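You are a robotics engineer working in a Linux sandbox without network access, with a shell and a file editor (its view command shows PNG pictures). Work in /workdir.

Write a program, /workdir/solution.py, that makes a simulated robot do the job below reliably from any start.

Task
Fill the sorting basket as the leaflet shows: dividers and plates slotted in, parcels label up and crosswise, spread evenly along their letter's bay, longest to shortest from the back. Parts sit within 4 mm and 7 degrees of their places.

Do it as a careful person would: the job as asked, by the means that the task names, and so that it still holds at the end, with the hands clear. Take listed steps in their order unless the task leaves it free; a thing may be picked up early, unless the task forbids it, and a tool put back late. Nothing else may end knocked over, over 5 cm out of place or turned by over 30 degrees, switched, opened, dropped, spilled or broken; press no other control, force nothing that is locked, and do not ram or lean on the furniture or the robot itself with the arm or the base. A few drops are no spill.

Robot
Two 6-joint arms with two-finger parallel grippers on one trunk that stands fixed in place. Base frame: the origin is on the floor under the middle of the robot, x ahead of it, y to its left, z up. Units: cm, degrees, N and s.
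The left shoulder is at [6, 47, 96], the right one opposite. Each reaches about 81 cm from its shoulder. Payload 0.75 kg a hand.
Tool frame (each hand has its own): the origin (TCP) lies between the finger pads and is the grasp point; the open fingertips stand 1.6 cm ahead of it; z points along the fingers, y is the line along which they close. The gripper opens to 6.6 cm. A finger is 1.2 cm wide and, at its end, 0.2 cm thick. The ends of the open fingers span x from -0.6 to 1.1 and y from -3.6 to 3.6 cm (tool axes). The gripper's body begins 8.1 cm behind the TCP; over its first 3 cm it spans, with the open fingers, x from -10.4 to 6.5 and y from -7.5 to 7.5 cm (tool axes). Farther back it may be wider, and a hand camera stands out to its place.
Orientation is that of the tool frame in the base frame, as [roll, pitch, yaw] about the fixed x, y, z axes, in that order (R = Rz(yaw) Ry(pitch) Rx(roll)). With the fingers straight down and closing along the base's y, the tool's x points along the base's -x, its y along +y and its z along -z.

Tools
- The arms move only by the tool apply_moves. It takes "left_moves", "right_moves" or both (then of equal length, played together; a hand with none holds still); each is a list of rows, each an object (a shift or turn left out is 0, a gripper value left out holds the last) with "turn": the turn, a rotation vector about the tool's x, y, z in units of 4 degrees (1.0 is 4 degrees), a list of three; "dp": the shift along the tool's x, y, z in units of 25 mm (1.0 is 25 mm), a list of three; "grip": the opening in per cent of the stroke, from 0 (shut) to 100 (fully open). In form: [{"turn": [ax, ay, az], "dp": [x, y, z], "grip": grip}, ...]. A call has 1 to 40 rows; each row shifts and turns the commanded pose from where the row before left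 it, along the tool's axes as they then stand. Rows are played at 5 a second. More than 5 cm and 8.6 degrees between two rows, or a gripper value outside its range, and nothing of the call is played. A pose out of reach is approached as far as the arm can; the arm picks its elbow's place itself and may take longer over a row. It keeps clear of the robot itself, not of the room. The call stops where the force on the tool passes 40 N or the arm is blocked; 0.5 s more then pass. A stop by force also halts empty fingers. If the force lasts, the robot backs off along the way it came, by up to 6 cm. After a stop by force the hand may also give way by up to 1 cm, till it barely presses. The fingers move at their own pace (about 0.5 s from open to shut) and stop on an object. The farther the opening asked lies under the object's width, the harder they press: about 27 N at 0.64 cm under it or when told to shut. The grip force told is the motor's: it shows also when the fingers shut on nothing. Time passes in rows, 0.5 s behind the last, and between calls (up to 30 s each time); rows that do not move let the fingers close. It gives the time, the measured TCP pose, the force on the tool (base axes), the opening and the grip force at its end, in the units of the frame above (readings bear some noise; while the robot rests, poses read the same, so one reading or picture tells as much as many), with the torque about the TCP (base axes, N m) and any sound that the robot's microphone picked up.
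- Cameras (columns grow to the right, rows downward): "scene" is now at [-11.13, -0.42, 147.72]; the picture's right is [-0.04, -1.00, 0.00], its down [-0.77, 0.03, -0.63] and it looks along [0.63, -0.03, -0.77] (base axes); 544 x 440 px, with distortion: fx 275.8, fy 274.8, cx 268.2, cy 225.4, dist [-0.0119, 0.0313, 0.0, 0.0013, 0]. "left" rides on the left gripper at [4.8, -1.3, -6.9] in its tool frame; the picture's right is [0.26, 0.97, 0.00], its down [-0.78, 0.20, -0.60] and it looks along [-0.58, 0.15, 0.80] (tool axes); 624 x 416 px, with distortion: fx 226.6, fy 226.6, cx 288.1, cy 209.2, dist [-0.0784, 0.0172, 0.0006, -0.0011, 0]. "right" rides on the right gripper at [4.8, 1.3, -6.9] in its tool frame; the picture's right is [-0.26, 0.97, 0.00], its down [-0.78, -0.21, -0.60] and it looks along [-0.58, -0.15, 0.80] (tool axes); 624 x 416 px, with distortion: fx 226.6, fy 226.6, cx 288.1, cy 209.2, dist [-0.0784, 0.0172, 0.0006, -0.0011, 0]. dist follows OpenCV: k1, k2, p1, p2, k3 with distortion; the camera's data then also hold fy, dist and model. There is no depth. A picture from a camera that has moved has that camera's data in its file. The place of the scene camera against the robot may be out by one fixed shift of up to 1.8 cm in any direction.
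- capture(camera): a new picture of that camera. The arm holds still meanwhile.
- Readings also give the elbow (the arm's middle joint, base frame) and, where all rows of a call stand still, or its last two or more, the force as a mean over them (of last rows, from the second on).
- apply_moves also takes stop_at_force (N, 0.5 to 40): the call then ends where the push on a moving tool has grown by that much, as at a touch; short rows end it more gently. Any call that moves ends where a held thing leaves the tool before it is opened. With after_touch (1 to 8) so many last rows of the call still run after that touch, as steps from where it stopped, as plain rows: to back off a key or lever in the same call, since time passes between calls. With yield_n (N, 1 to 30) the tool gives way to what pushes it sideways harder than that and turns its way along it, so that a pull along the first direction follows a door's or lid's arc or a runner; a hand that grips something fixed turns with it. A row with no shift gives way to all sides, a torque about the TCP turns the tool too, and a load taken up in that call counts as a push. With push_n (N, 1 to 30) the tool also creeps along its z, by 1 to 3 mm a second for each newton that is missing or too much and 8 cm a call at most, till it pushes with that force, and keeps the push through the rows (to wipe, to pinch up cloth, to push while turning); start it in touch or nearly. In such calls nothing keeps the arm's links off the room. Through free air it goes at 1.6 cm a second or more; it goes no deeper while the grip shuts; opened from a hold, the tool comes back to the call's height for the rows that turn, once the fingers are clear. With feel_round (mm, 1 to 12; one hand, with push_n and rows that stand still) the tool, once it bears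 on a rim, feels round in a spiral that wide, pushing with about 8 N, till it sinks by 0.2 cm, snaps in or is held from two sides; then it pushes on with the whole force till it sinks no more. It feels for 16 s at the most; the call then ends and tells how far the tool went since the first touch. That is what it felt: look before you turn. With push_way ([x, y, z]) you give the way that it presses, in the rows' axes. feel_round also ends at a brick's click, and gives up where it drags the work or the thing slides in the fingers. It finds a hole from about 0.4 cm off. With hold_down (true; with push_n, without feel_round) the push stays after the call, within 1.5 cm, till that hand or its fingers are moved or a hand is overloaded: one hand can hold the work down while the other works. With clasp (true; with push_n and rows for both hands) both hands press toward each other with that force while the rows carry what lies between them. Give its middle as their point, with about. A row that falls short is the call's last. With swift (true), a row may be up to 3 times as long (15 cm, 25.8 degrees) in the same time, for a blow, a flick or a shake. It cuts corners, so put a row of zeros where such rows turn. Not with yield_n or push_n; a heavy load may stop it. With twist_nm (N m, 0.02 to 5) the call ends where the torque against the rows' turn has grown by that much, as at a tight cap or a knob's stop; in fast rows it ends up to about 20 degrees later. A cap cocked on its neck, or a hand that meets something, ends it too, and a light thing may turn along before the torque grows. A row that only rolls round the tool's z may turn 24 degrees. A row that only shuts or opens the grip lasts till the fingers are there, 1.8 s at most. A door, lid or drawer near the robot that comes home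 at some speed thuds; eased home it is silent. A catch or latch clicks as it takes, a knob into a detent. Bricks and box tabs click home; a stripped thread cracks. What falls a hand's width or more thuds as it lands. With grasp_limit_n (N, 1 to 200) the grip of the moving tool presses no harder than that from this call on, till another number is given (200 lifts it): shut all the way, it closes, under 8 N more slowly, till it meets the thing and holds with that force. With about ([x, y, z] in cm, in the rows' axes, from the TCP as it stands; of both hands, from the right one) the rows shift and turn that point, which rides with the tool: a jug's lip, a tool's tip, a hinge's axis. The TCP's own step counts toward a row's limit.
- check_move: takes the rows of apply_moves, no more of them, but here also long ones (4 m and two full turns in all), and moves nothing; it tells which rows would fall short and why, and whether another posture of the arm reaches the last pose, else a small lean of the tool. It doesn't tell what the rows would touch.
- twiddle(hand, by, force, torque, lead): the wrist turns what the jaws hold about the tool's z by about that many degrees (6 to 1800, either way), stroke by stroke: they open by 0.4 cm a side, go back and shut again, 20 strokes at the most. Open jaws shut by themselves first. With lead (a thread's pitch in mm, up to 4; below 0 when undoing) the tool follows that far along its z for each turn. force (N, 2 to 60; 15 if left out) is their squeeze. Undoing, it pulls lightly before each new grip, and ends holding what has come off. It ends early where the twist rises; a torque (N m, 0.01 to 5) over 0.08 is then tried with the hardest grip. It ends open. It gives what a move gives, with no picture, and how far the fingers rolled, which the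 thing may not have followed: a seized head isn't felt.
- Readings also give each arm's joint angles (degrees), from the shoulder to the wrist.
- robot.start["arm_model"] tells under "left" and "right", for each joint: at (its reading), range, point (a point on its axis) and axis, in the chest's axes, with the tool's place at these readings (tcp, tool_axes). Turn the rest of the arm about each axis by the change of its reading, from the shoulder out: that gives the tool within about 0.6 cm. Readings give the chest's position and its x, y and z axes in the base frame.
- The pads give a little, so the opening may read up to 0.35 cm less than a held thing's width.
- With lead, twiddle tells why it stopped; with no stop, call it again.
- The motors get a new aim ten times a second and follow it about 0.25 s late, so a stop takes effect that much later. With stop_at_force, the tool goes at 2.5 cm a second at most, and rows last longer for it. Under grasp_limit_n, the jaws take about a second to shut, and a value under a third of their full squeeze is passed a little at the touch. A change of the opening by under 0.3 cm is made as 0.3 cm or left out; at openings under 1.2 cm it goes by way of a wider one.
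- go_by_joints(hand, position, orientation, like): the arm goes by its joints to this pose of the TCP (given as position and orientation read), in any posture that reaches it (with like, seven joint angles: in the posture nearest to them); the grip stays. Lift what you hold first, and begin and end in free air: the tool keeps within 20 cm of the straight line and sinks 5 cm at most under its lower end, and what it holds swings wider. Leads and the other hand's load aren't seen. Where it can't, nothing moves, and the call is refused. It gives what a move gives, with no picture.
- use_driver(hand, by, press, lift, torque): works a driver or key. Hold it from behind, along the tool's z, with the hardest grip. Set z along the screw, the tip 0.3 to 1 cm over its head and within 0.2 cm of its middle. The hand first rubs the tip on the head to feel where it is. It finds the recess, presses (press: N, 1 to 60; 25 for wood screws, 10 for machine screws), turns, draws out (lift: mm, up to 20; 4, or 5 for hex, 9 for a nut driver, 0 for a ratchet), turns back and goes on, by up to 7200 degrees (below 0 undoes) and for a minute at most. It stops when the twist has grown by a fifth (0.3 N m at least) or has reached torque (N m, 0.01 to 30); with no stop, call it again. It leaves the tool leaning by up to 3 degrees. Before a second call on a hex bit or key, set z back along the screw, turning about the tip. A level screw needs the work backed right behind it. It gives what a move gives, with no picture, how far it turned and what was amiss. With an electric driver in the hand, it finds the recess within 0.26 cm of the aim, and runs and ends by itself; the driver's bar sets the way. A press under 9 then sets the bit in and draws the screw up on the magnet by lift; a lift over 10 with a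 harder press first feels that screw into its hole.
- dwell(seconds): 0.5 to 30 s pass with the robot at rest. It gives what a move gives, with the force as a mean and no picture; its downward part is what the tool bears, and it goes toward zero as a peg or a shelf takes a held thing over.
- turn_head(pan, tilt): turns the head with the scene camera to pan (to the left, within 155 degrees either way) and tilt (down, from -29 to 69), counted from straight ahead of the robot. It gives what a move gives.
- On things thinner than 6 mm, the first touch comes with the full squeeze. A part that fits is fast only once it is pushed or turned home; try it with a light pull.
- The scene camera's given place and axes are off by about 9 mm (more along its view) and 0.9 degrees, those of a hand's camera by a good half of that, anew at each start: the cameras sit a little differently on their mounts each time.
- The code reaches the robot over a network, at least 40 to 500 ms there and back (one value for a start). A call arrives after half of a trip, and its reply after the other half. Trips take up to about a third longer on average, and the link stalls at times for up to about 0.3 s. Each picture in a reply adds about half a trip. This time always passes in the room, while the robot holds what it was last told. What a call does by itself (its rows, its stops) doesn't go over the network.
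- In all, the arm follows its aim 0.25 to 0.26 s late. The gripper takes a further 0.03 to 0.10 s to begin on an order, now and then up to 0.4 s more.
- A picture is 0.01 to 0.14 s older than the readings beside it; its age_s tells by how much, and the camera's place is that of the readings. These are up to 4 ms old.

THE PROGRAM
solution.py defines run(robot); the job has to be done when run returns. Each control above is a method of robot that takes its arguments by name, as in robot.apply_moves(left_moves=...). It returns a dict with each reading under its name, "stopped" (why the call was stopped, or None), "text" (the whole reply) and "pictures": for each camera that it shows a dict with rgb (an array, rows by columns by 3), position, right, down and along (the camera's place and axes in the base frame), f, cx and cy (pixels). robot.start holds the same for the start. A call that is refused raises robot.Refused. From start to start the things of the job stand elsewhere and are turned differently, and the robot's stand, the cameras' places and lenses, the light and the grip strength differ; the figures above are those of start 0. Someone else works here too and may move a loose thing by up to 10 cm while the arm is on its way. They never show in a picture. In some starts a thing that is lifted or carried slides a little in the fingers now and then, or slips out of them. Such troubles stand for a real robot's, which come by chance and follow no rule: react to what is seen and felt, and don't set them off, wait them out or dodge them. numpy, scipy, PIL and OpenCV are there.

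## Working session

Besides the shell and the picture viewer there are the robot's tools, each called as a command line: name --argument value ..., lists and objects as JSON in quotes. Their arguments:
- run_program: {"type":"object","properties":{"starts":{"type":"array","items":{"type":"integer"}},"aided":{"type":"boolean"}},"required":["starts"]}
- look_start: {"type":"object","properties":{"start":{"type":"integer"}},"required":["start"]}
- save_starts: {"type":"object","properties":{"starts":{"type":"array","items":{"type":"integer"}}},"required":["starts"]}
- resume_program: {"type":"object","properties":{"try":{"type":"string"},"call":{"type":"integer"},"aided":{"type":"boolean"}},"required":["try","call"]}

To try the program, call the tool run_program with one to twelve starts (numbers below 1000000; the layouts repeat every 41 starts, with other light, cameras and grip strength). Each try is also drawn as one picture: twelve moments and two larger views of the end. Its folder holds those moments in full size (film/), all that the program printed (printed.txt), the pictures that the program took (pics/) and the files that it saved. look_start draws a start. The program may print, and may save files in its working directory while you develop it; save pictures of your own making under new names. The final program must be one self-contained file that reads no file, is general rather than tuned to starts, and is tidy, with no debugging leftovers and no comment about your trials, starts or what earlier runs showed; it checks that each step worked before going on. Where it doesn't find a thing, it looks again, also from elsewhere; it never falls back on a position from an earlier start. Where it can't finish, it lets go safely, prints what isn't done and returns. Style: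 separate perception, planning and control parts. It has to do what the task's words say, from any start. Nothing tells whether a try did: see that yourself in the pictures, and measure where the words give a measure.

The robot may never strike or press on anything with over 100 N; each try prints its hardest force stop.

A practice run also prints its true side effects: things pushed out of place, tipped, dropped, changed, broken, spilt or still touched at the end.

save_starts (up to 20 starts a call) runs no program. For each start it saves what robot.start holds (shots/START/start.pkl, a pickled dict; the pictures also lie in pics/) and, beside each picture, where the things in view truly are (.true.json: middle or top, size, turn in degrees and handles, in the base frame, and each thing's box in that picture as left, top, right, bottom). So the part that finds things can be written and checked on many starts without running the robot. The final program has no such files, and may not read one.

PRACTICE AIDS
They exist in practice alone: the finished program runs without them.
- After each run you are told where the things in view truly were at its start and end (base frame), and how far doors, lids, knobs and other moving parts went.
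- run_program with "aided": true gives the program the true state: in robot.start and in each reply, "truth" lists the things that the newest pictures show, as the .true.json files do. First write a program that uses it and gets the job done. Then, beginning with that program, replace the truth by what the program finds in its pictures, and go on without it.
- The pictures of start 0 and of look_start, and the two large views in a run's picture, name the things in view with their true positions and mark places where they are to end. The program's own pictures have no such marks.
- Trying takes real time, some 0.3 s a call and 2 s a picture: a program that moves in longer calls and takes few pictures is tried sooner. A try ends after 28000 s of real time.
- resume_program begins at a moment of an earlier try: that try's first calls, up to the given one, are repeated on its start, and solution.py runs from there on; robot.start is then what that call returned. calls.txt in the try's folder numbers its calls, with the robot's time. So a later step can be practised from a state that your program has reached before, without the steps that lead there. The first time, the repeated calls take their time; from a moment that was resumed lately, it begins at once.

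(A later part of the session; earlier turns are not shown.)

```bash
cd /workdir && cat src/52_grips.py
```

```text
# ======================================================================================================================
# Planning: grips, handovers and the way of a part to its place
# ======================================================================================================================

LEAST_CLEARANCE = 0.24


@dataclass
class Grips:
    """Ways to hold a part: the tool's poses in the part's frame, and what each costs."""
    poses: np.ndarray
    widths: np.ndarray
    costs: np.ndarray

    @staticmethod
    def only(pose, width):
        return Grips(pose[None], np.array([width]), np.zeros(1))

    def __getitem__(self, index):
        return Grips(self.poses[index], self.widths[index], self.costs[index])

    def charged(self, costs):
        return Grips(self.poses, self.widths, self.costs + costs)

    def possible(self, most=None):
        """The numbers of the cheapest grips that can be used."""
        return np.argsort(self.costs)[:np.isfinite(self.costs).sum()][:most]


@functools.cache
def grips_of(part):
    """All the grips that hold a part by two opposite faces."""
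    length, _, height = part.size
    if part.kind == "parcel":
        along = [x for x in (0, 0.7, -0.7, 1.4, -1.4, 2.1, -2.1) if abs(x) < length / 2 - 0.8]
        levels = [z for z in (0, 0.4, -0.4) if abs(z) < height / 2 - 0.45]
        spots = [(1, (x, 0, z), 0.35 * abs(x) + 0.3 * abs(z)) for x in along for z in levels]
        spots += [(2, (x, 0, 0), 1.0 + 0.35 * abs(x)) for x in along]
        spots += [(0, (0, 0, z), 0.5 + 0.3 * abs(z)) for z in levels if length < FULL_OPENING - 1]
    elif part.kind == "divider":
        spots = [(1, (x, 0, 1.9), 0.03 * x * x) for x in (0, 2, -2, 4, -4, 6, -6, 8, -8)]
    else:
        spots = [(1, (0, 0, 1.3), 0.0)] + [(1, (x, 0, z), 1.5) for x in (-1.0, 1.0) for z in (1.7, 0.7, 0.0)]
        spots += [(0, (0, 0, z), 1.5) for z in (1.5, 0.3)]
        for y in (-0.55, 0.55):  # the very tips of the fingers take a plate that has fallen
            spots += [(0, (0, y, z), 12.0) for z in (-1.8, -0.9, 0, 0.9, 1.8)] + [(2, (x, y, 0), 14.0) for x in (-1, 1)]
    closing = {0: turn("z", 90), 1: np.eye(4), 2: turn("x", 90)}
    angle, roll = grid(range(0, 360, 10), (0, 180))
    turns = turn("y", angle) @ turn("z", roll) @ shift(*-PAD)
    grips = Grips(np.concatenate([shift(*spot) @ closing[axis] @ turns for axis, spot, _ in spots]),
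                  np.repeat([part.size[axis] for axis, _, _ in spots], len(turns)),
                  np.repeat([cost for _, _, cost in spots], len(turns)))
    body = apply(grips.poses, np.vstack(list(BODY_POINTS.values())))
    return grips[box_distance(body, -part.size / 2, part.size / 2).min(axis=1) > 0.8]


def askew_grips(parcel, pose):
    """Grips that are turned about the upright, for a parcel to which no hand can stand square."""
    grips = grips_of(parcel)
    number, angle = grid(np.nonzero((abs((pose @ grips.poses)[:, 2, 1]) < 0.1) & (grips.costs < 0.7))[0],
                         (12, -12, 24, -24, 36, -36))
    tools, cosine = pose @ grips.poses[number], np.cos(np.radians(angle))
    pads = shift(*apply(tools, [PAD])[:, 0].T)
    poses = inverse(pose) @ pads @ turn("z", angle) @ inverse(pads) @ tools
    widths = np.minimum((grips.widths[number] + 2.0 * np.sqrt(1 - cosine ** 2)) / cosine,
                        abs(poses[:, :3, 1]) @ parcel.size)
    return Grips(poses, widths, grips.costs[number] + 0.3 * abs(angle))[widths < FULL_OPENING - 0.8]


def held_points(part, grip, inset=0.0):
    """Points on the edges of a held part, in the tool frame."""
    return apply(inverse(grip), box_edges(inset - part.size / 2, part.size / 2 - inset, 0.9))


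@dataclass
class Reach:
    """How a hand takes a part from a resting pose, or leaves it there."""
    hand: str
    pose: np.ndarray
    grip: np.ndarray
    width: float
    tool: np.ndarray
    opening: float
    lift: float


def way_up(tool, lift, load=None):
    """Tool poses that lead up from a grip and a little toward the robot. Fingers without a load first draw back."""
    rise = np.linspace(0, lift, 7)[:, None]
    straight = {"parcel": 2.0, "plate": 4.0, "divider": 8.0}[load.kind] if load else 3.0
    back = np.minimum(rise, 0.0 if load else 3.0)
    poses = np.repeat(tool[..., None, :, :], len(rise), axis=-3)
    poses[..., :3, 3] += (rise - back) * [0, 0, 1] - back * poses[..., :3, 2] - (rise - straight).clip(0) * [0.17, 0, 0]
    return poses


class Access:
    """The cheapest way for a hand to use each grip for leaving a part at one resting pose.

    Where the hand has no room to stand square to a parcel, it tips about the parcel's length.
    """

    TIPS, TIP_COST = (0, 7, -7, 13, -13, 19, -19, 25, -25, 30, -30), 0.12
    GAPS = ((1.0, 0.0), (0.45, 0.8))  # between the open fingers and the part, each with its cost
    LEEWAY = 0.0  # how near the parcel itself may come to other things beyond the usual

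    def __init__(self, obstacles, hand, part, pose, grips):
        self.obstacles, self.hand, self.part, self.pose, self.grips = obstacles, hand, part, pose, grips
        self.height = abs(pose[2, :3]) @ part.size
        ring = pose[:3, 3] + np.column_stack(grid((-4, 0, 4), (-4, 0, 4), (0,)))
        top = obstacles.at(np.vstack([ring, apply(pose, box_corners(part.size / 2))]))[:, -1].max()
        self.lift = np.clip(top + 2.0 - (pose[2, 3] - self.height / 2), 6.0, 13.0)
        self.costs = np.full(len(grips.costs), np.inf)
        self.tools, self.openings = pose @ grips.poses, grips.widths.copy()
        usable = (abs(self.tools[:, 2, 1]) < 0.6) & (self.tools[:, 2, 2] < -0.25) & np.isfinite(grips.costs)
        tips = self.TIPS if part.kind == "parcel" else (0,)
        for tip, (gap, gap_cost) in itertools.product(tips, self.GAPS):
            least = self.TIP_COST * abs(tip) + gap_cost
            numbers = np.nonzero(usable & (self.costs > least + 0.3))[0]
            for batch in np.array_split(numbers, len(numbers) // 120 + 1):
                self._improve(batch, tip, gap, least)

    def _tipped(self, index, tip, rise):
        """The tools, raised and then tipped about the part's middle."""
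        tools = self.pose @ self.grips.poses[index]
        middle = shift(*self.pose[:3, 3]) @ turn("z", np.degrees(np.arctan2(tools[:, 1, 1], tools[:, 0, 1])))
        return middle @ turn("y", tip) @ shift(z=rise) @ inverse(middle) @ tools

    def _tools(self, index, tip):
        """A tipped parcel is set on its edge. It sinks back between the opening fingers, and so stays in the middle."""
        sine, cosine = abs(np.sin(np.radians(tip))), np.cos(np.radians(tip))
        rise = (self.grips.widths[index] / 2 - 0.35) * sine - (self.height / 2 - 0.35) * (1 - cosine)
        return self._tipped(index, tip, rise / cosine)

    def _other_ways(self, index, tools, openings):
        """The tool poses, and the points that ride along, of the ways on which the hand holds the part."""
        way = way_up(tools, self.lift, self.part)
        ways = [(way, gripper_points(self.hand, self.grips.widths[index]))]
        if self.part.kind == "parcel":
            ways.append((way[:, 1:], held_points(self.part, self.grips.poses[index], self.LEEWAY)))
        return ways

    def _improve(self, index, tip, gap, least):
        tools, widths = self._tools(index, tip), self.grips.widths[index]
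        openings = np.minimum(widths + 2 * gap + self.height * abs(np.sin(np.radians(tip))) / 2, FULL_OPENING)
        empty = way_up(tools, self.lift)
        joints = solve_joints(self.hand, np.concatenate([empty, way_up(tools, self.lift, self.part)], axis=1))
        lean = np.degrees(np.arccos(np.clip(-(self.pose @ self.grips.poses[index])[:, 2, 2], -1, 1)))
        costs = least + 0.02 * lean + joint_cost(joints)
        good = np.nonzero(costs < self.costs[index])[0]
        good = good[self.obstacles.clearance(apply(tools[good], gripper_points(self.hand, openings[good])))
                    > LEAST_CLEARANCE]
        if not len(good):
            return
        ways = [(empty[good], gripper_points(self.hand, openings[good])),
                *self._other_ways(index[good], tools[good], openings[good])]
        clearance = np.hstack([self.obstacles.clearance(apply(way, points[:, None])) for way, points in ways]).min(1)
        costs[good] += np.where(clearance > LEAST_CLEARANCE, 5.0 * (1.0 - clearance).clip(0) ** 2, np.inf)
        good = good[costs[good] < self.costs[index[good]]]
        self.costs[index[good]], self.tools[index[good]] = costs[good], tools[good]
        self.openings[index[good]] = openings[good]

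    def charged(self):
        return self.grips.charged(self.costs)

    def reach(self, number):
        return Reach(self.hand, self.pose, self.grips.poses[number], self.grips.widths[number], self.tools[number],
                     self.openings[number], self.lift)


class PickAccess(Access):
    """The ways for a hand to take a part up. A parcel may lie against other things."""

    TIPS, TIP_COST, LEEWAY = (0, 7, -7), 0.6, 0.6
    RISE = 0.0  # how far over their grip tipped fingers take hold, if the parcel is high enough

    def _tools(self, index, tip):
        """A parcel stays level between tipped fingers, so both must reach its sides. Else there is no tool pose."""
        tools, widths = self._tipped(index, tip, 0.0), self.grips.widths[index]
        if not tip:
            return tools
        ends = tools @ shift(PAD[0], np.outer((1, -1), widths / 2), FINGERTIP)
        heights = ends[..., 2, 3] - (self.pose[2, 3] - self.height / 2)
        rise = np.minimum(self.height - 0.62 - heights.max(axis=0), self.RISE)
        rise[heights.min(axis=0) + rise < 0.3] = np.nan
        return self._tipped(index, tip, rise / np.cos(np.radians(tip)))


class DragAccess(PickAccess):
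    """The ways for a hand to take hold of a parcel, drag it to a target near by, and leave it there."""

    TIPS, TIP_COST, RISE = (0, 7, -7, 10, -10, 13, -13, 16, -16, 19, -19, 25, -25), 0.2, 0.4
    GAPS = Access.GAPS + ((0.15, 3.5),)

    def __init__(self, obstacles, hand, part, pose, target):
        self.drag = blend(pose, target, 1.0, 12.0) @ inverse(pose)
        grips = grips_of(part)
        super().__init__(obstacles, hand, part, pose, grips[abs(grips.poses[:, 2, 1]) < 0.5])

    def _other_ways(self, index, tools, openings):
        way, widths = self.drag @ tools[:, None], self.grips.widths[index]
        load = held_points(self.part, inverse(self.pose) @ tools, self.LEEWAY)
        return [(way, np.concatenate([gripper_points(self.hand, widths), load], axis=1)),
                (way_up(way[:, -1], self.lift), gripper_points(self.hand, openings))]


def joint_cost(joints):
    """What it costs to go through these postures: more near the ends of the ranges, and infinite beyond them."""
    room = joint_room(joints).min(axis=-1)
    smooth = np.nan_to_num(abs(np.diff(joints, axis=-2)).max(axis=(-1, -2))) < 60
    return np.where((room > 0) & smooth, 1.5 * (1 - room / 14).clip(0) ** 2, np.inf)


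@dataclass
class Handover:
    """How the other hand takes a held part over in the air."""
    hand: str  # the hand that takes it
    pose: np.ndarray  # of the part
    grip: np.ndarray
    width: float


HANDOVER_GAP, HANDOVER_BACK = 0.7, 7.0


def hands_apart(giver, given, taken):
    """How far apart two hands stay while one closes in on a part and the other lets go of it."""
    distance = np.inf
    for hand, mine, theirs in ((giver, given, taken), (other(giver), taken, given)):
        points = gripper_points(other(hand), np.minimum(theirs.widths + HANDOVER_GAP, FULL_OPENING))[:, ::2]
        for back in (0.0, 2.5):
            near = apply(inverse(mine.poses) @ theirs.poses @ shift(z=-back), points)
            widths = mine.widths[:, None]
            distance = np.minimum(distance, gripper_distance(hand, near, widths, widths + 2 * HANDOVER_GAP).min(axis=1))
    return distance


def meeting_pose(obstacles, world, part, giver, given, taken):
    """A pose of the part over the basket at which both hands reach their grips, with its cost."""
    x, y, z, yaw, pitch, roll = grid((-7, 0), (-6, 0, 6), (101, 107), range(0, 360, 30), (-60, -30, 0, 30, 60),
                                     range(0, 360, 30))
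    poses = shift(min(world.basket[0, 3], 44) + x, y, z) @ turn("z", yaw) @ turn("y", pitch) @ turn("x", roll)
    tools = {giver: poses @ given, other(giver): poses @ taken}
    ways = {hand: tools[hand][:, None] @ shift(z=[0, -HANDOVER_BACK]) for hand in HANDS}
    joints = {hand: solve_joints(hand, ways[hand]) for hand in HANDS}
    costs = 0.04 * (z - 101) + 0.01 * abs(y) + sum(joint_cost(joints[hand]) for hand in HANDS)
    for hand in HANDS:
        costs = costs + 0.004 * np.nan_to_num(abs(joints[hand][:, 0, [3, 5]]).sum(axis=1))
        costs[tools[hand][:, 1, 2] * SIDE[hand] > -0.35] = np.inf
    for best in np.argsort(costs)[:min(np.isfinite(costs).sum(), 60)]:
        points = [apply(ways[hand][best], gripper_points(hand, FULL_OPENING)).reshape(-1, 3) for hand in HANDS]
        if obstacles.clearance(np.vstack(points + [apply(poses[best], box_corners(part.size / 2))])) > 2.9:
            return poses[best], costs[best]
    return None, np.inf


@dataclass(order=True)
class Plan:
    cost: float = np.inf
    number: int = 0  # of the grip that it begins with
    step: object = field(default=None, compare=False)  # what to do next with the part in the hand


class Planner:
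    """Finds how a part gets to its place: at once, through the other hand, or by way of a rest and a new grip."""

    HANDOVER_COST, REST_COST, ASKEW_COST = 5.0, 6.0, 50.0

    def __init__(self, world, part, target):
        self.world, self.part, self.target = world, part, target
        self.obstacles = Obstacles(world, without=part)
        self.grips = grips_of(part)
        self.arrival = functools.cache(lambda hand: self._access(hand, target, self.grips))

    def _access(self, hand, pose, grips):
        return Access(self.obstacles, hand, self.part, pose, grips)

    def _picks(self, hand, pose, grips):
        return PickAccess(self.obstacles, hand, self.part, pose, grips)

    def _leave(self, hand, held, pose, extra=0.0):
        access = self._access(hand, pose, held)
        costs = access.charged().costs + extra
        best = np.argmin(costs)
        return Plan(costs[best], best, access.reach(best))

    def _pass(self, hand, held, wanted, extra=0.0):
        """The best handover from one of the held grips to one of the wanted ones."""
        first, second = grid(held.possible(250), wanted.possible(250))
        given, taken = held.poses[first], wanted.poses[second]
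        apart = np.linalg.norm(apply(given, [PAD]) - apply(taken, [PAD]), axis=-1)[:, 0]
        crossed = abs((given[:, :3, 1] * taken[:, :3, 1]).sum(axis=1)) < 0.5
        wrists = np.linalg.norm(apply(given, [(0, 0, -10)]) - apply(taken, [(0, 0, -10)]), axis=-1)[:, 0]
        costs = np.where((crossed | (apart > 1.6)) & (wrists > 14), held.costs[first] + wanted.costs[second], np.inf)
        order = np.argsort(costs)[:np.isfinite(costs).sum()][:4000]
        plan, tried = Plan(), 0
        for batch in np.array_split(order, len(order) // 300 + 1):
            if not len(batch) or costs[batch[0]] + self.HANDOVER_COST + extra + 1.0 > plan.cost:
                break
            room = hands_apart(hand, held[first[batch]], wanted[second[batch]])
            totals = np.where(room > 0.45, costs[batch] + 4.0 * (1.3 - room).clip(0) ** 2, np.inf)
            for k in np.argsort(totals)[:min(np.isfinite(totals).sum(), 3)]:
                total, pair = totals[k] + self.HANDOVER_COST + extra, batch[k]
                if total + 1.0 < plan.cost and tried < 12:
                    tried += 1
                    pose, cost = meeting_pose(self.obstacles, self.world, self.part, hand, given[pair], taken[pair])
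                    if total + cost < plan.cost:
                        step = Handover(other(hand), pose, taken[pair], wanted.widths[second[pair]])
                        plan = Plan(total + cost, first[pair], step)
        return plan

    def _rests(self, hands, lie=np.eye(4)):
        """Free places for the part that these hands may well reach, the roomiest and handiest first."""
        world, part = self.world, self.part
        if part.kind != "parcel":
            slots = [world.target(each) for each in PARTS if each.kind == part.kind and each is not part]
            return list(filter(world.is_vacant, slots))
        half = abs(lie[:3, :3]) @ part.size / 2
        frames = [world.basket @ shift(x, y) for x in (-4, 0, 4) for y in BAY_Y.values()]
        frames += [world.board @ shift(x, y) for x in range(-12, 13, 3) for y in range(-39, 40, 3) if abs(y) > 25]
        poses = (np.array(frames)[:, None] @ flat_pose(0, 0, half[2], np.arange(0, 360, 90))).reshape(-1, 4, 4)
        outline = box_edges(-half - [0.2, 1.5, 0], half + [0.2, 1.5, 0], 0.6)
        points = apply(poses, outline[outline[:, 2] < 0.01 - half[2]])
        room = ((self.obstacles.at(points) < points[..., 2:] + 0.1).all(axis=1) * Obstacles.MARGINS).max(axis=1)
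        spans = np.array([np.linalg.norm(poses[:, :3, 3] - SHOULDER[hand], axis=1) for hand in hands])
        costs = (0.004 * (spans - 45) ** 2).sum(axis=0) - 0.5 * room
        usable = (room > 0) & (spans.max(axis=0) < 72) & (np.linalg.norm((poses - self.target)[:, :3, 3], axis=1) > 1)
        return list(poses[usable][np.argsort(costs[usable])] @ lie)

    def _relays(self, putter, most):
        """Rests from which a hand can bring the part straight to its place, each with what that costs."""
        for finisher in HANDS:
            arrival = self.arrival(finisher).charged()
            grips = arrival[arrival.possible(60)]
            onward = ((pose, self._picks(finisher, pose, grips).charged().costs.min())
                      for pose in (self._rests({putter, finisher})[:80] if len(grips.costs) else ()))
            yield from itertools.islice((relay for relay in onward if np.isfinite(relay[1])), most)

    def _at_once(self, hand, held):
        return self._leave(hand, held, self.target)

    def _by_pass(self, hand, held):
        return self._pass(hand, held, self.arrival(other(hand)).charged())

    def _by_rest(self, hand, held):
        numbers = held.possible(150)
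        plan = min((self._leave(hand, held[numbers], pose, self.REST_COST + onward)
                    for pose, onward in self._relays(hand, 16)), default=Plan())
        return Plan(plan.cost, numbers[plan.number], plan.step)

    def _by_pass_and_rest(self, hand, held):
        plan, putter = Plan(), other(hand)
        for pose, onward in self._relays(putter, 6):
            if self.REST_COST + onward + self.HANDOVER_COST + 3.0 < plan.cost:
                wanted = self._access(putter, pose, self.grips).charged()
                plan = min(plan, self._pass(hand, held, wanted, self.REST_COST + onward))
        return plan

    def _by_rest_and_more(self, hand, held):
        plan = Plan()
        for pose in self._rests({hand})[:4]:
            option = self._leave(hand, held, pose, self.REST_COST)
            if option.cost < plan.cost:
                holds = {each: self._picks(each, pose, self.grips).charged() for each in HANDS}
                plan = min(plan, Plan(option.cost + self._best(holds, 3)[1].cost, option.number, option.step))
        return plan

    def _best(self, holds, depth=5):
        """The best of the hands that can hold the part, with its plan. A longer way is tried only if it may pay."""
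        ways = ((0.0, self._at_once), (10.0, self._by_pass), (18.0, self._by_rest), (26.0, self._by_pass_and_rest),
                (60.0, self._by_rest_and_more))
        best_hand, best = None, Plan()
        for (worth_it, way), (hand, held) in itertools.product(ways[:depth], holds.items()):
            if len(held.possible()) and best.cost > worth_it + held.costs.min():
                plan = way(hand, held)
                if plan.cost < best.cost:
                    best_hand, best = hand, plan
        return best_hand, best

    def drag_from(self, pose):
        """How to drag a parcel that lies near its place, or None."""
        if self.part.kind != "parcel" or pose[2, 2] < 0.99 or not alike(pose, self.target, 3.5, 40.0):
            return None
        accesses = [DragAccess(self.obstacles, hand, self.part, pose, self.target) for hand in HANDS]
        best = min(accesses, key=lambda access: access.charged().costs.min())
        return next(map(best.reach, best.charged().possible(1)), None)

    def _take(self, pose, grips):
        picks = {hand: self._picks(hand, pose, grips) for hand in HANDS}
        hand, plan = self._best({hand: access.charged() for hand, access in picks.items()})
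        return hand and picks[hand].reach(plan.number), plan.cost

    def from_rest(self, pose):
        """How to take the part up, and what its whole way costs; that is infinite if there is no way."""
        reach, cost = self._take(pose, self.grips)
        if cost > 30 and self.part.kind != "parcel":
            return min((reach, cost), self._take(pose @ FLIPS[1], self.grips), key=lambda option: option[1])
        return (reach, cost) if reach else self._take(pose, askew_grips(self.part, pose).charged(self.ASKEW_COST))

    def from_hand(self, hand, grip, width):
        """What to do with the part that a hand holds: a Reach, a Handover, or None if there is no way."""
        return self._best({hand: Grips.only(grip, width)})[1].step

    def set_down(self, hand, grip, width, origin):
        """Any way to be rid of the held part: back to its origin, or to a free place, on any of its faces."""
        lies = [turn("x", angle) for angle in (0, 180, 90, -90)] if self.part.kind == "parcel" else [np.eye(4)]
        origins = [origin] if self.part.kind == "parcel" or origin[2, 2] > 0.99 else []
        for pose in origins + [pose for lie in lies for pose in self._rests({hand}, lie)[:24]]:
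            plan = self._leave(hand, Grips.only(grip, width), pose)
            if np.isfinite(plan.cost):
                return plan.step
        raise Trouble(f"no place to set the {self.part.name} down")
```

```bash
cd /workdir && cat src/64_handling.py src/70_job.py
```

```text
# ======================================================================================================================
# Control: taking, passing, placing and inserting parts
# ======================================================================================================================

SQUEEZE = {"parcel": 15.0, "plate": 200.0, "divider": 200.0}
LIGHT_SQUEEZE = 6.0
AS_PLANNED = (0.4, 5.0)  # how far things may lie from where a plan has them
# Points of a part that its slot holds, and how far along and across the slot they may seem to be off.
SEATS = {"plate": ([(0, 0, -1.2)], (0.7, 0.42)), "divider": ([(-12, 0, -1.2), (12, 0, -1.2)], (1.6, 0.55))}


def centred(part, grip, opening):
    """The grip after the fingers have pushed the part to their middle, and squared it up unless it has stuck askew."""
    axis = np.argmax(abs(grip[:3, 1]))
    closing = np.eye(3)[axis] * np.sign(grip[axis, 1])
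    squaring = np.cross(grip[:3, 1], closing) * (opening < part.size[axis] + 0.15)
    rotation = Rotation.from_rotvec(squaring).as_matrix() @ grip[:3, :3]
    return make_pose(rotation, apply(grip, [PAD])[0] * (closing == 0) - rotation @ PAD)


class Handler:
    """Carries out the steps of a plan. A step ends early where a look shows that the plan no longer holds."""

    def __init__(self, rig, eyes):
        self.rig, self.eyes, self.world = rig, eyes, rig.world
        self.drag_lead = collections.defaultdict(shift)  # how far beyond its place each parcel has to be dragged

    def _check_hold(self, hand):
        held = self.rig.held[hand]
        if not held.fits(self.rig.arms[hand].opening):
            raise Trouble(f"the {held.part.name} has slipped out of the fingers")

    def _shut_on(self, hand, part, pose, width, origin):
        """Shuts the fingers on a part that is at a pose. Tells whether they hold it."""
        arm = self.rig.arms[hand]
        grip = inverse(pose) @ arm.tool
        arm.grip(0, SQUEEZE[part.kind])
        held = Held(part, centred(part, grip, arm.opening), width, origin)
        self.rig.held[hand] = held if held.fits(arm.opening) else None
        return self.rig.held[hand] is not None

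    def _withdraw(self, reach):
        arm = self.rig.arms[reach.hand]
        self.rig.held[reach.hand] = None
        arm.grip(reach.opening)
        arm.through(way_up(arm.tool, reach.lift)[1:])

    def _straddle(self, part, reach):
        """Brings the open fingers round a part. Gives the tool's aim, or None if the part is not as planned."""
        rig, hand, arm = self.rig, reach.hand, self.rig.arms[reach.hand]
        rig.open(hand)
        rig.go(hand, way_up(reach.tool, reach.lift)[-1])
        if not self.eyes.confirm(part, hand) or not alike(self.world.poses[part], reach.pose, *AS_PLANNED):
            return None
        way = way_up(self.world.poses[part] @ inverse(reach.pose) @ reach.tool, reach.lift)
        rig.open(hand, reach.opening)
        arm.through(way[-2:2:-1], 2.5)
        arm.settle(way[3], (0.25, 0.25, 0.4, 2, 2, 2), tries=3)
        arm.through(way[2::-1], 1.5)
        arm.settle(way[0], (0.2, 0.2, 0.15, 1.5, 1.5, 1.0), tries=3)
        return way[0]

    def _leave(self, part, reach, pose):
        """Lets go of a part at a pose, and measures where it has come to rest."""
        self.world.poses[part] = pose
        self._withdraw(reach)
        self.rig.open(reach.hand)
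        self.eyes.measure(part, self.eyes.picture(reach.hand))

    def pick(self, part, reach):
        if self._straddle(part, reach) is None:
            return
        arm, origin = self.rig.arms[reach.hand], self.world.poses[part]
        self.world.forget(part)
        if not self._shut_on(reach.hand, part, origin, reach.width, origin):
            self._withdraw(reach)
            raise Trouble(f"the fingers missed the {part.name}")
        way = way_up(arm.tool, reach.lift, part)
        if not arm.draw_up(min(SLOT_DEPTH[part.kind], reach.lift - 2)):
            self._leave(part, reach, origin)
            raise Trouble(f"the {part.name} sticks")
        arm.through(way[way[:, 2, 3] > arm.tool[2, 3] + 0.3], 1.5)

    def drag(self, part, reach):
        """Takes light hold of a parcel that lies near its place, and drags it there."""
        world, arm, aim = self.world, self.rig.arms[reach.hand], self._straddle(part, reach)
        if aim is None:
            return
        grip = inverse(world.poses[part]) @ aim
        along = (inverse(aim) @ arm.tool)[:3, 3] * [1, 0, 1]
        goal = self.drag_lead[part] @ world.target(part) @ grip @ shift(*along)
        arm.grip(0, LIGHT_SQUEEZE)
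        arm.line(goal, 0.7, free=False)
        arm.settle(goal, (0.07, 0.07, 0.2, 2, 2, 1.2), inverse(grip)[:3, 3], free=False)
        self._leave(part, reach, world.target(part))
        if world.in_place(part, 0.7, 10.0):
            self.drag_lead[part] = shift(*0.7 * (world.target(part) - world.poses[part])[:2, 3]) @ self.drag_lead[part]

    def put(self, reach):
        """Sets the held part down or slots it in, and measures where it has come to rest."""
        rig, world, hand, arm = self.rig, self.world, reach.hand, self.rig.arms[reach.hand]
        held, basket, inside = rig.held[hand], world.basket, world.in_basket(reach.pose)
        part = held.part

        def look(looker):
            """Gives the part's place and the tool's pose for it, as they now are."""
            self._check_hold(hand)
            view = self.eyes.check_grip(hand, looker)
            if inside:
                self.eyes.track_basket(view)
            moved = world.basket @ inverse(basket) if inside else np.eye(4)
            return moved @ reach.pose, moved @ reach.tool @ inverse(reach.grip) @ held.final_grip

        rig.go(hand, way_up(reach.tool, reach.lift, part)[-1])
        pose, tool = look(hand)
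        if not alike(tool, reach.tool, *AS_PLANNED):
            return
        way, above = way_up(tool, reach.lift, part), shift(z=SLOT_DEPTH[part.kind] + HOVER[part.kind] + 0.3) @ tool
        arm.through([*way[way[:, 2, 3] > above[2, 3] + 1][-2::-1], above])
        middle = inverse(held.grip)[:3, 3]
        arm.settle(above, (0.2, 0.2, 0.3, 2, 2, 2), middle, tries=3)
        if part.kind == "parcel":
            pose, tool = look(hand)
            arm.line(shift(z=0.12) @ tool, 1.0)
            arm.settle(shift(z=0.12) @ tool, (0.1, 0.1, 0.12, 2, 2, 1.5), middle)
        else:
            looker = other(hand) if part.kind == "plate" and self.eyes.watch(hand) else hand
            pose = self._insert(reach, Entry.best(rig.obstacles(hand), hand, pose, held), looker, look)
            rig.park(other(hand))
        self._leave(part, reach, pose)

    def _insert(self, reach, entry, looker, look):
        """Dips the held part at the likeliest places of its slot until it goes in. Gives the slot's pose."""
        arm, held = self.rig.arms[reach.hand], self.rig.held[reach.hand]
        search = SlotSearch(held.part, entry.tilt != 0)
        if entry.tilt:
            arm.line(shift(z=0.3) @ entry.tools(reach.pose, held)[0])
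        for _ in range(12):
            seat, tool = look(looker)
            if not alike(tool, reach.tool, 1.0, 7.0):
                raise Trouble(f"the {held.part.name} has turned in the fingers")
            aim, to_lead = seat @ search.best_guess(), inverse(held.grip) @ entry.lead
            over, mouth, inside, *squaring = entry.tools(aim, held)
            arm.line(over, 1.0, free=False)
            arm.settle(over, (0.08, 0.08, 0.2, 0.8, 0.8, 0.5), to_lead[:3, 3], tries=5)
            arm.line(mouth, 0.7, free=False)
            met = inverse(seat) @ arm.tool @ to_lead
            if not arm.sinks([inside], 0.4):
                search.failed_at(met)
            elif (not entry.tilt or arm.sinks(squaring, 0.5)) and self._push_home(reach.hand, aim):
                if self._is_seated(reach.hand, looker, seat):
                    return seat
                search.failed_at(met)
            if held.pivots:
                arm.grip(0)
            arm.line(shift(z=(over - arm.tool)[2, 3] + 0.2) @ arm.tool, 1.0, free=False)
        raise Trouble(f"the {held.part.name} does not go in")

    def _push_home(self, hand, slot):
        """Takes a part that has entered its slot down to the bottom. Tells whether it got there."""
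        arm, held = self.rig.arms[hand], self.rig.held[hand]
        if held.pivots:
            arm.grip(0, LIGHT_SQUEEZE)
        return arm.sinks([shift(z=-0.25) @ slot @ held.final_grip], 1.3 * HOVER[held.part.kind])

    def _is_seated(self, hand, looker, seat):
        """Whether a part that has gone down is in its slot, rather than beside it."""
        arm, held = self.rig.arms[hand], self.rig.held[hand]
        arm.relax()
        pose = self.eyes.held_pose(self.eyes.picture(looker), hand, seat[2, 3] - 0.8) if looker != hand else None
        pose = arm.tool @ inverse(held.final_grip) if pose is None else pose
        feet, leeway = SEATS[held.part.kind]
        return (abs(apply(inverse(seat) @ pose, feet) - feet)[:, :2] < leeway).all()

    def hand_over(self, giver, step):
        rig, taker, held = self.rig, step.hand, self.rig.held[giver]
        arm, planned = rig.arms[taker], held.grip
        rig.go(giver, step.pose @ held.grip)
        rig.open(taker)
        rig.route(taker, solve_joints(taker, step.pose @ step.grip @ shift(z=-HANDOVER_BACK)))
        self._check_hold(giver)
        self.eyes.check_grip(giver)
        self.eyes.check_grip(giver, looker=taker)
        if not alike(held.grip, planned, *AS_PLANNED):
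            return
        pose, leaver = rig.arms[giver].tool @ inverse(held.grip), taker
        tool = pose @ step.grip
        rig.open(taker, min(step.width + 2 * HANDOVER_GAP, FULL_OPENING))
        try:
            arm.line(tool @ shift(z=-3.0), 2.0)
            arm.settle(tool @ shift(z=-3.0), (0.2, 0.2, 0.2, 2, 2, 2), tries=3)
            arm.line(tool, 1.2)
            arm.settle(tool, (0.15, 0.15, 0.15, 2, 2, 2), tries=3)
            if not self._shut_on(taker, held.part, pose, step.width, held.origin):
                raise Trouble(f"the {taker} hand missed the {held.part.name}")
            leaver = giver
        finally:
            rig.held[leaver] = None
            rig.arms[leaver].grip((held if leaver == giver else step).width + 2 * HANDOVER_GAP)
            rig.arms[leaver].line(rig.arms[leaver].tool @ shift(z=-HANDOVER_BACK), 2.0)

    def slide_basket(self, goal, tolerance):
        """Slides the basket by its front rim until it is within a length and an angle of the goal."""
        rig, world, before = self.rig, self.world, self.world.basket
        grips = {hand: rim_grip(hand, before, goal) for hand in HANDS}
        rig.park(*HANDS)
        for hand, grip in grips.items():
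            rig.open(hand, 4.5)
            rig.route(hand, solve_joints(hand, before @ grip @ shift(z=-RIM_BACK)))
            self.eyes.track_basket(self.eyes.picture(hand))
        if not alike(world.basket, before, 1.0, 3.0):
            raise Trouble("the basket has moved")
        with contextlib.ExitStack() as afterwards:
            for hand, arm in rig.arms.items():
                arm.line(world.basket @ grips[hand])
                afterwards.callback(self._leave_rim, hand)
                arm.settle(world.basket @ grips[hand], (0.15, 0.15, 0.15, 2, 2, 1))
            for arm in rig.arms.values():
                arm.grip(0)
                afterwards.callback(arm.relax)
                if abs(arm.opening - RIM_WIDTH) > 0.6:
                    raise Trouble("the fingers missed the basket's rim")
            self._steer_basket(goal, tolerance)
        self.eyes.relocate_basket()

    def _steer_basket(self, goal, tolerance):
        """Moves the held basket in ever shorter stretches, for friction lets it be steered only while it slides.

        A pulled basket chatters and shakes its parcels about, unless it is pressed down a little and drawn briskly.
        """
        world, arms = self.world, self.rig.arms.values()
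        way = (goal - world.basket)[:2, 3] @ goal[:2, 0]
        ahead, pace, short = goal[:2, 0] * np.sign(way + 1e-9), 0.5, 0.3
        if way < -1 and any(world.in_basket(world.poses[part]) for part in PARCELS if part in world.poses):
            play(self.rig.robot, {arm: arm.commands_under_load(shift(z=[-0.6])) for arm in arms})
            pace, short = 1.5, 0.0
        for count in range(12):
            if alike(world.basket, goal, *np.multiply(tolerance, max(count / 3, 1))):
                return
            left = max((goal - world.basket)[:2, 3] @ ahead, 0.0)
            motions = blend(world.basket, shift(*-ahead * min(short * left, 3.0)) @ goal, pace) @ inverse(world.basket)
            before = [arm.tool for arm in arms]
            play(self.rig.robot, {arm: arm.commands_under_load(motions) for arm in arms})
            world.move_basket(carried_along(world.basket, before, [arm.tool for arm in arms]))
            self.eyes.track_basket_by_both()

    def _leave_rim(self, hand):
        arm = self.rig.arms[hand]
        arm.grip(4.5)
        arm.line(arm.tool @ shift(z=-RIM_BACK))
        self.rig.open(hand)

    def back_off(self):
        """After trouble: notes a part that is no longer held, and lifts the hands clear of what is round them."""
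        rig = self.rig
        for hand, arm in rig.arms.items():
            arm.slack.distrust()
            if held := rig.held[hand]:
                arm.grip(0, SQUEEZE[held.part.kind])
                if not held.fits(arm.opening):
                    self.world.last_seen[held.part] = (arm.tool @ inverse(held.grip))[:3, 3]
                    rig.held[hand] = held = None
            if Obstacles(self.world).clearance(apply(arm.tool, rig.points(hand))) < 2.2 or arm.tool[2, 3] < 84:
                arm.through(way_up(arm.tool, 10.0, held and held.part)[1:], 1.5)
            if not held:
                rig.open(hand)

    def lay_down(self, hand):
        """Lowers the held part, however it is held, to the freest place on the hand's side of the board."""
        arm, held = self.rig.arms[hand], self.rig.held[hand]
        x, y, yaw = grid(range(-12, 1, 3), SIDE[hand] * np.arange(28, 39, 3), (-90, 0, 90))
        tools = self.world.board @ flat_pose(x, y, 24, yaw) @ turn("y", 180)
        points = apply(tools, self.rig.points(hand))
        rooms = (points[..., 2] - Obstacles(self.world).at(points)[..., -2]).min(axis=1) - 0.5
        best = np.argmax(rooms - joint_cost(solve_joints(hand, shift(z=[0, -16]) @ tools[:, None])))
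        self.rig.go(hand, tools[best])
        with contextlib.suppress(Trouble):
            arm.line(shift(z=-rooms[best]) @ tools[best], 1.0, free=False, stop_at_force=12)
        self.world.last_seen[held.part] = arm.tool[:3, 3]
        self._withdraw(Reach(hand, None, held.grip, held.width, arm.tool, held.width + 1.5, 10.0))


# ======================================================================================================================
# The job
# ======================================================================================================================

class NoWay(Exception):
    """A part is not to be found, or cannot be brought to its place."""


class Job:
    """Does the leaflet's steps in their order, and tries again where something goes wrong."""

    WELL_PLACED, PLACED = (0.2, 3.5), (0.31, 5.5)
    MOST_STEPS, MOST_TROUBLES = 24, 5  # for one part at a time

    def __init__(self, robot):
        self.mishaps = (Trouble, robot.Refused, ValueError, cv2.error)
        self.rig = Rig(robot)
        self.eyes = Eyes(self.rig)
        self.world = self.handler = None
        self.drags, self.slides = collections.Counter(), collections.Counter()

    def attempt(self, action, *arguments):
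        """Runs an action, and gets the hands clear if it fails. Tells whether it ran to its end."""
        try:
            action(*arguments)
            return True
        except self.mishaps as mishap:
            print(f"trouble: {mishap}")
        if self.handler:
            with contextlib.suppress(*self.mishaps):
                self.handler.back_off()
                self.eyes.relocate_basket()
        return False

    def prepare(self):
        if not self.handler:
            self.eyes.find_basket()
            self.world, self.handler = self.rig.world, Handler(self.rig, self.eyes)
        self.eyes.survey()
        for part in PARTS:
            if part not in self.world.poses:
                self.eyes.search(part, self.last_seen(part))

    def last_seen(self, part):
        """Where to begin looking for a part. One not yet seen may stand by its like, or lie behind the basket."""
        likes = [pose for each, pose in self.world.poses.items() if each.kind == part.kind != "parcel"]
        return self.world.last_seen.get(part, (likes or [self.world.board @ shift(BOARD_HALF[0])])[0][:3, 3])

    def bring_basket_near(self, parts):
        """Slides the basket to where the hands reach all of it, unless the parts can be dragged as it stands."""
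        places = [] if all(map(self.drag_for, parts)) else working_places(self.world)
        if places and not alike(self.world.basket, places[0], 2.5, 6.0):
            self.handler.slide_basket(places[0], (0.6, 1.0))
            self.eyes.study_floor(3, doubt=2.0)

    def return_basket(self):
        if not alike(self.world.basket, self.world.home, 0.25, 0.7):
            self.handler.slide_basket(self.world.home, (0.08, 0.2))

    def is_done(self, part):
        return self.world.in_place(part, *(self.WELL_PLACED if self.drags[part] < 2 else self.PLACED))

    def drag_for(self, part):
        """How to drag a part to its place as the basket stands, or None."""
        if part in self.world.poses and self.drags[part] % 6 < 5:
            return Planner(self.world, part, self.world.target(part)).drag_from(self.world.poses[part])

    def step(self, part):
        """Takes the next step toward a part's place."""
        world, hand = self.world, self.rig.holder()
        if hand:
            return self.carry_on(hand)
        if part not in world.poses:
            if not self.eyes.search(part, self.last_seen(part)):
                raise NoWay(f"the {part.name} is not to be found")
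            return
        reach = self.drag_for(part)
        if reach or world.in_place(part, *self.PLACED):
            self.drags[part] += 1
            return reach and self.handler.drag(part, reach)
        reach, cost = Planner(world, part, world.target(part)).from_rest(world.poses[part])
        if cost > 30 and self.slides[part] < 2:
            cost_there, place = best_working_place(world, part)
            if cost_there < cost - 5 and not alike(place, world.basket, 1.0, 3.0):
                self.slides[part] += 1
                return self.handler.slide_basket(place, (0.3, 1.0))
        if not reach:
            raise NoWay(f"no way to bring the {part.name} to its place")
        world.poses[part] = reach.pose
        self.handler.pick(part, reach)

    def carry_on(self, hand):
        held = self.rig.held[hand]
        planner = Planner(self.world, held.part, self.world.target(held.part))
        step = planner.from_hand(hand, held.final_grip, held.width)
        if isinstance(step, Handover):
            return self.handler.hand_over(hand, step)
        self.handler.put(step or planner.set_down(hand, held.final_grip, held.width, held.origin))
        self.drags[held.part] = 0

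    def set_down(self, hand):
        held = self.rig.held[hand]
        planner = Planner(self.world, held.part, self.world.target(held.part))
        self.handler.put(planner.set_down(hand, held.final_grip, held.width, held.origin))

    def let_go(self):
        for way in (self.set_down, self.set_down, self.set_down, self.handler.lay_down):
            if self.rig.holder():
                self.attempt(way, self.rig.holder())

    def bring(self, part):
        troubles = 0
        try:
            for _ in range(self.MOST_STEPS):
                if not self.is_done(part) and troubles < self.MOST_TROUBLES:
                    troubles += not self.attempt(self.step, part)
        except NoWay as reason:
            print(reason)
        self.let_go()

    def review(self):
        """Measures all parts once more, and takes a closer look at those that are not in place."""
        view = self.eyes.relocate_basket()
        for part in PARTS:
            if self.world.in_place(part, 1.0, 10.0):
                view = self.eyes.measure(part, view)
            if part in self.world.poses and part in self.undone():
                view = self.eyes.measure(part) or view

    def undone(self):
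        return [part for part in PARTS if not (self.world and self.world.in_place(part, *self.PLACED))]

    def fill(self):
        """Goes through the leaflet's steps, with two tries at each, and again for what is not in place after that."""
        for _ in range(3):
            for step, _ in itertools.product((DIVIDERS, PLATES, PARCELS), range(2)):
                todo = [part for part in self.undone() if part in step]
                self.attempt(self.bring_basket_near, todo)
                for part in todo:
                    self.bring(part)
            self.attempt(self.review)
            if not self.undone():
                return

    def put_basket_back(self):
        """Returns the basket to where it stood. Tells whether all in it has stayed in place."""
        undone, before = self.undone(), self.world.basket
        for _ in range(3):
            self.attempt(self.return_basket)
        if self.world.basket is not before:
            self.attempt(self.review)
        return set(self.undone()) <= set(undone)

    def run(self):
        if any(self.attempt(self.prepare) for _ in range(3)):
            for _ in range(3):
                self.fill()
                if self.put_basket_back():
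                    break
        if self.world:
            self.attempt(self.rig.park, *HANDS)
        undone = ", ".join(part.name for part in self.undone())
        print(f"Not in place: {undone}." if undone else "The basket is filled as the leaflet shows.")


def run(robot):
    Job(robot).run()
```

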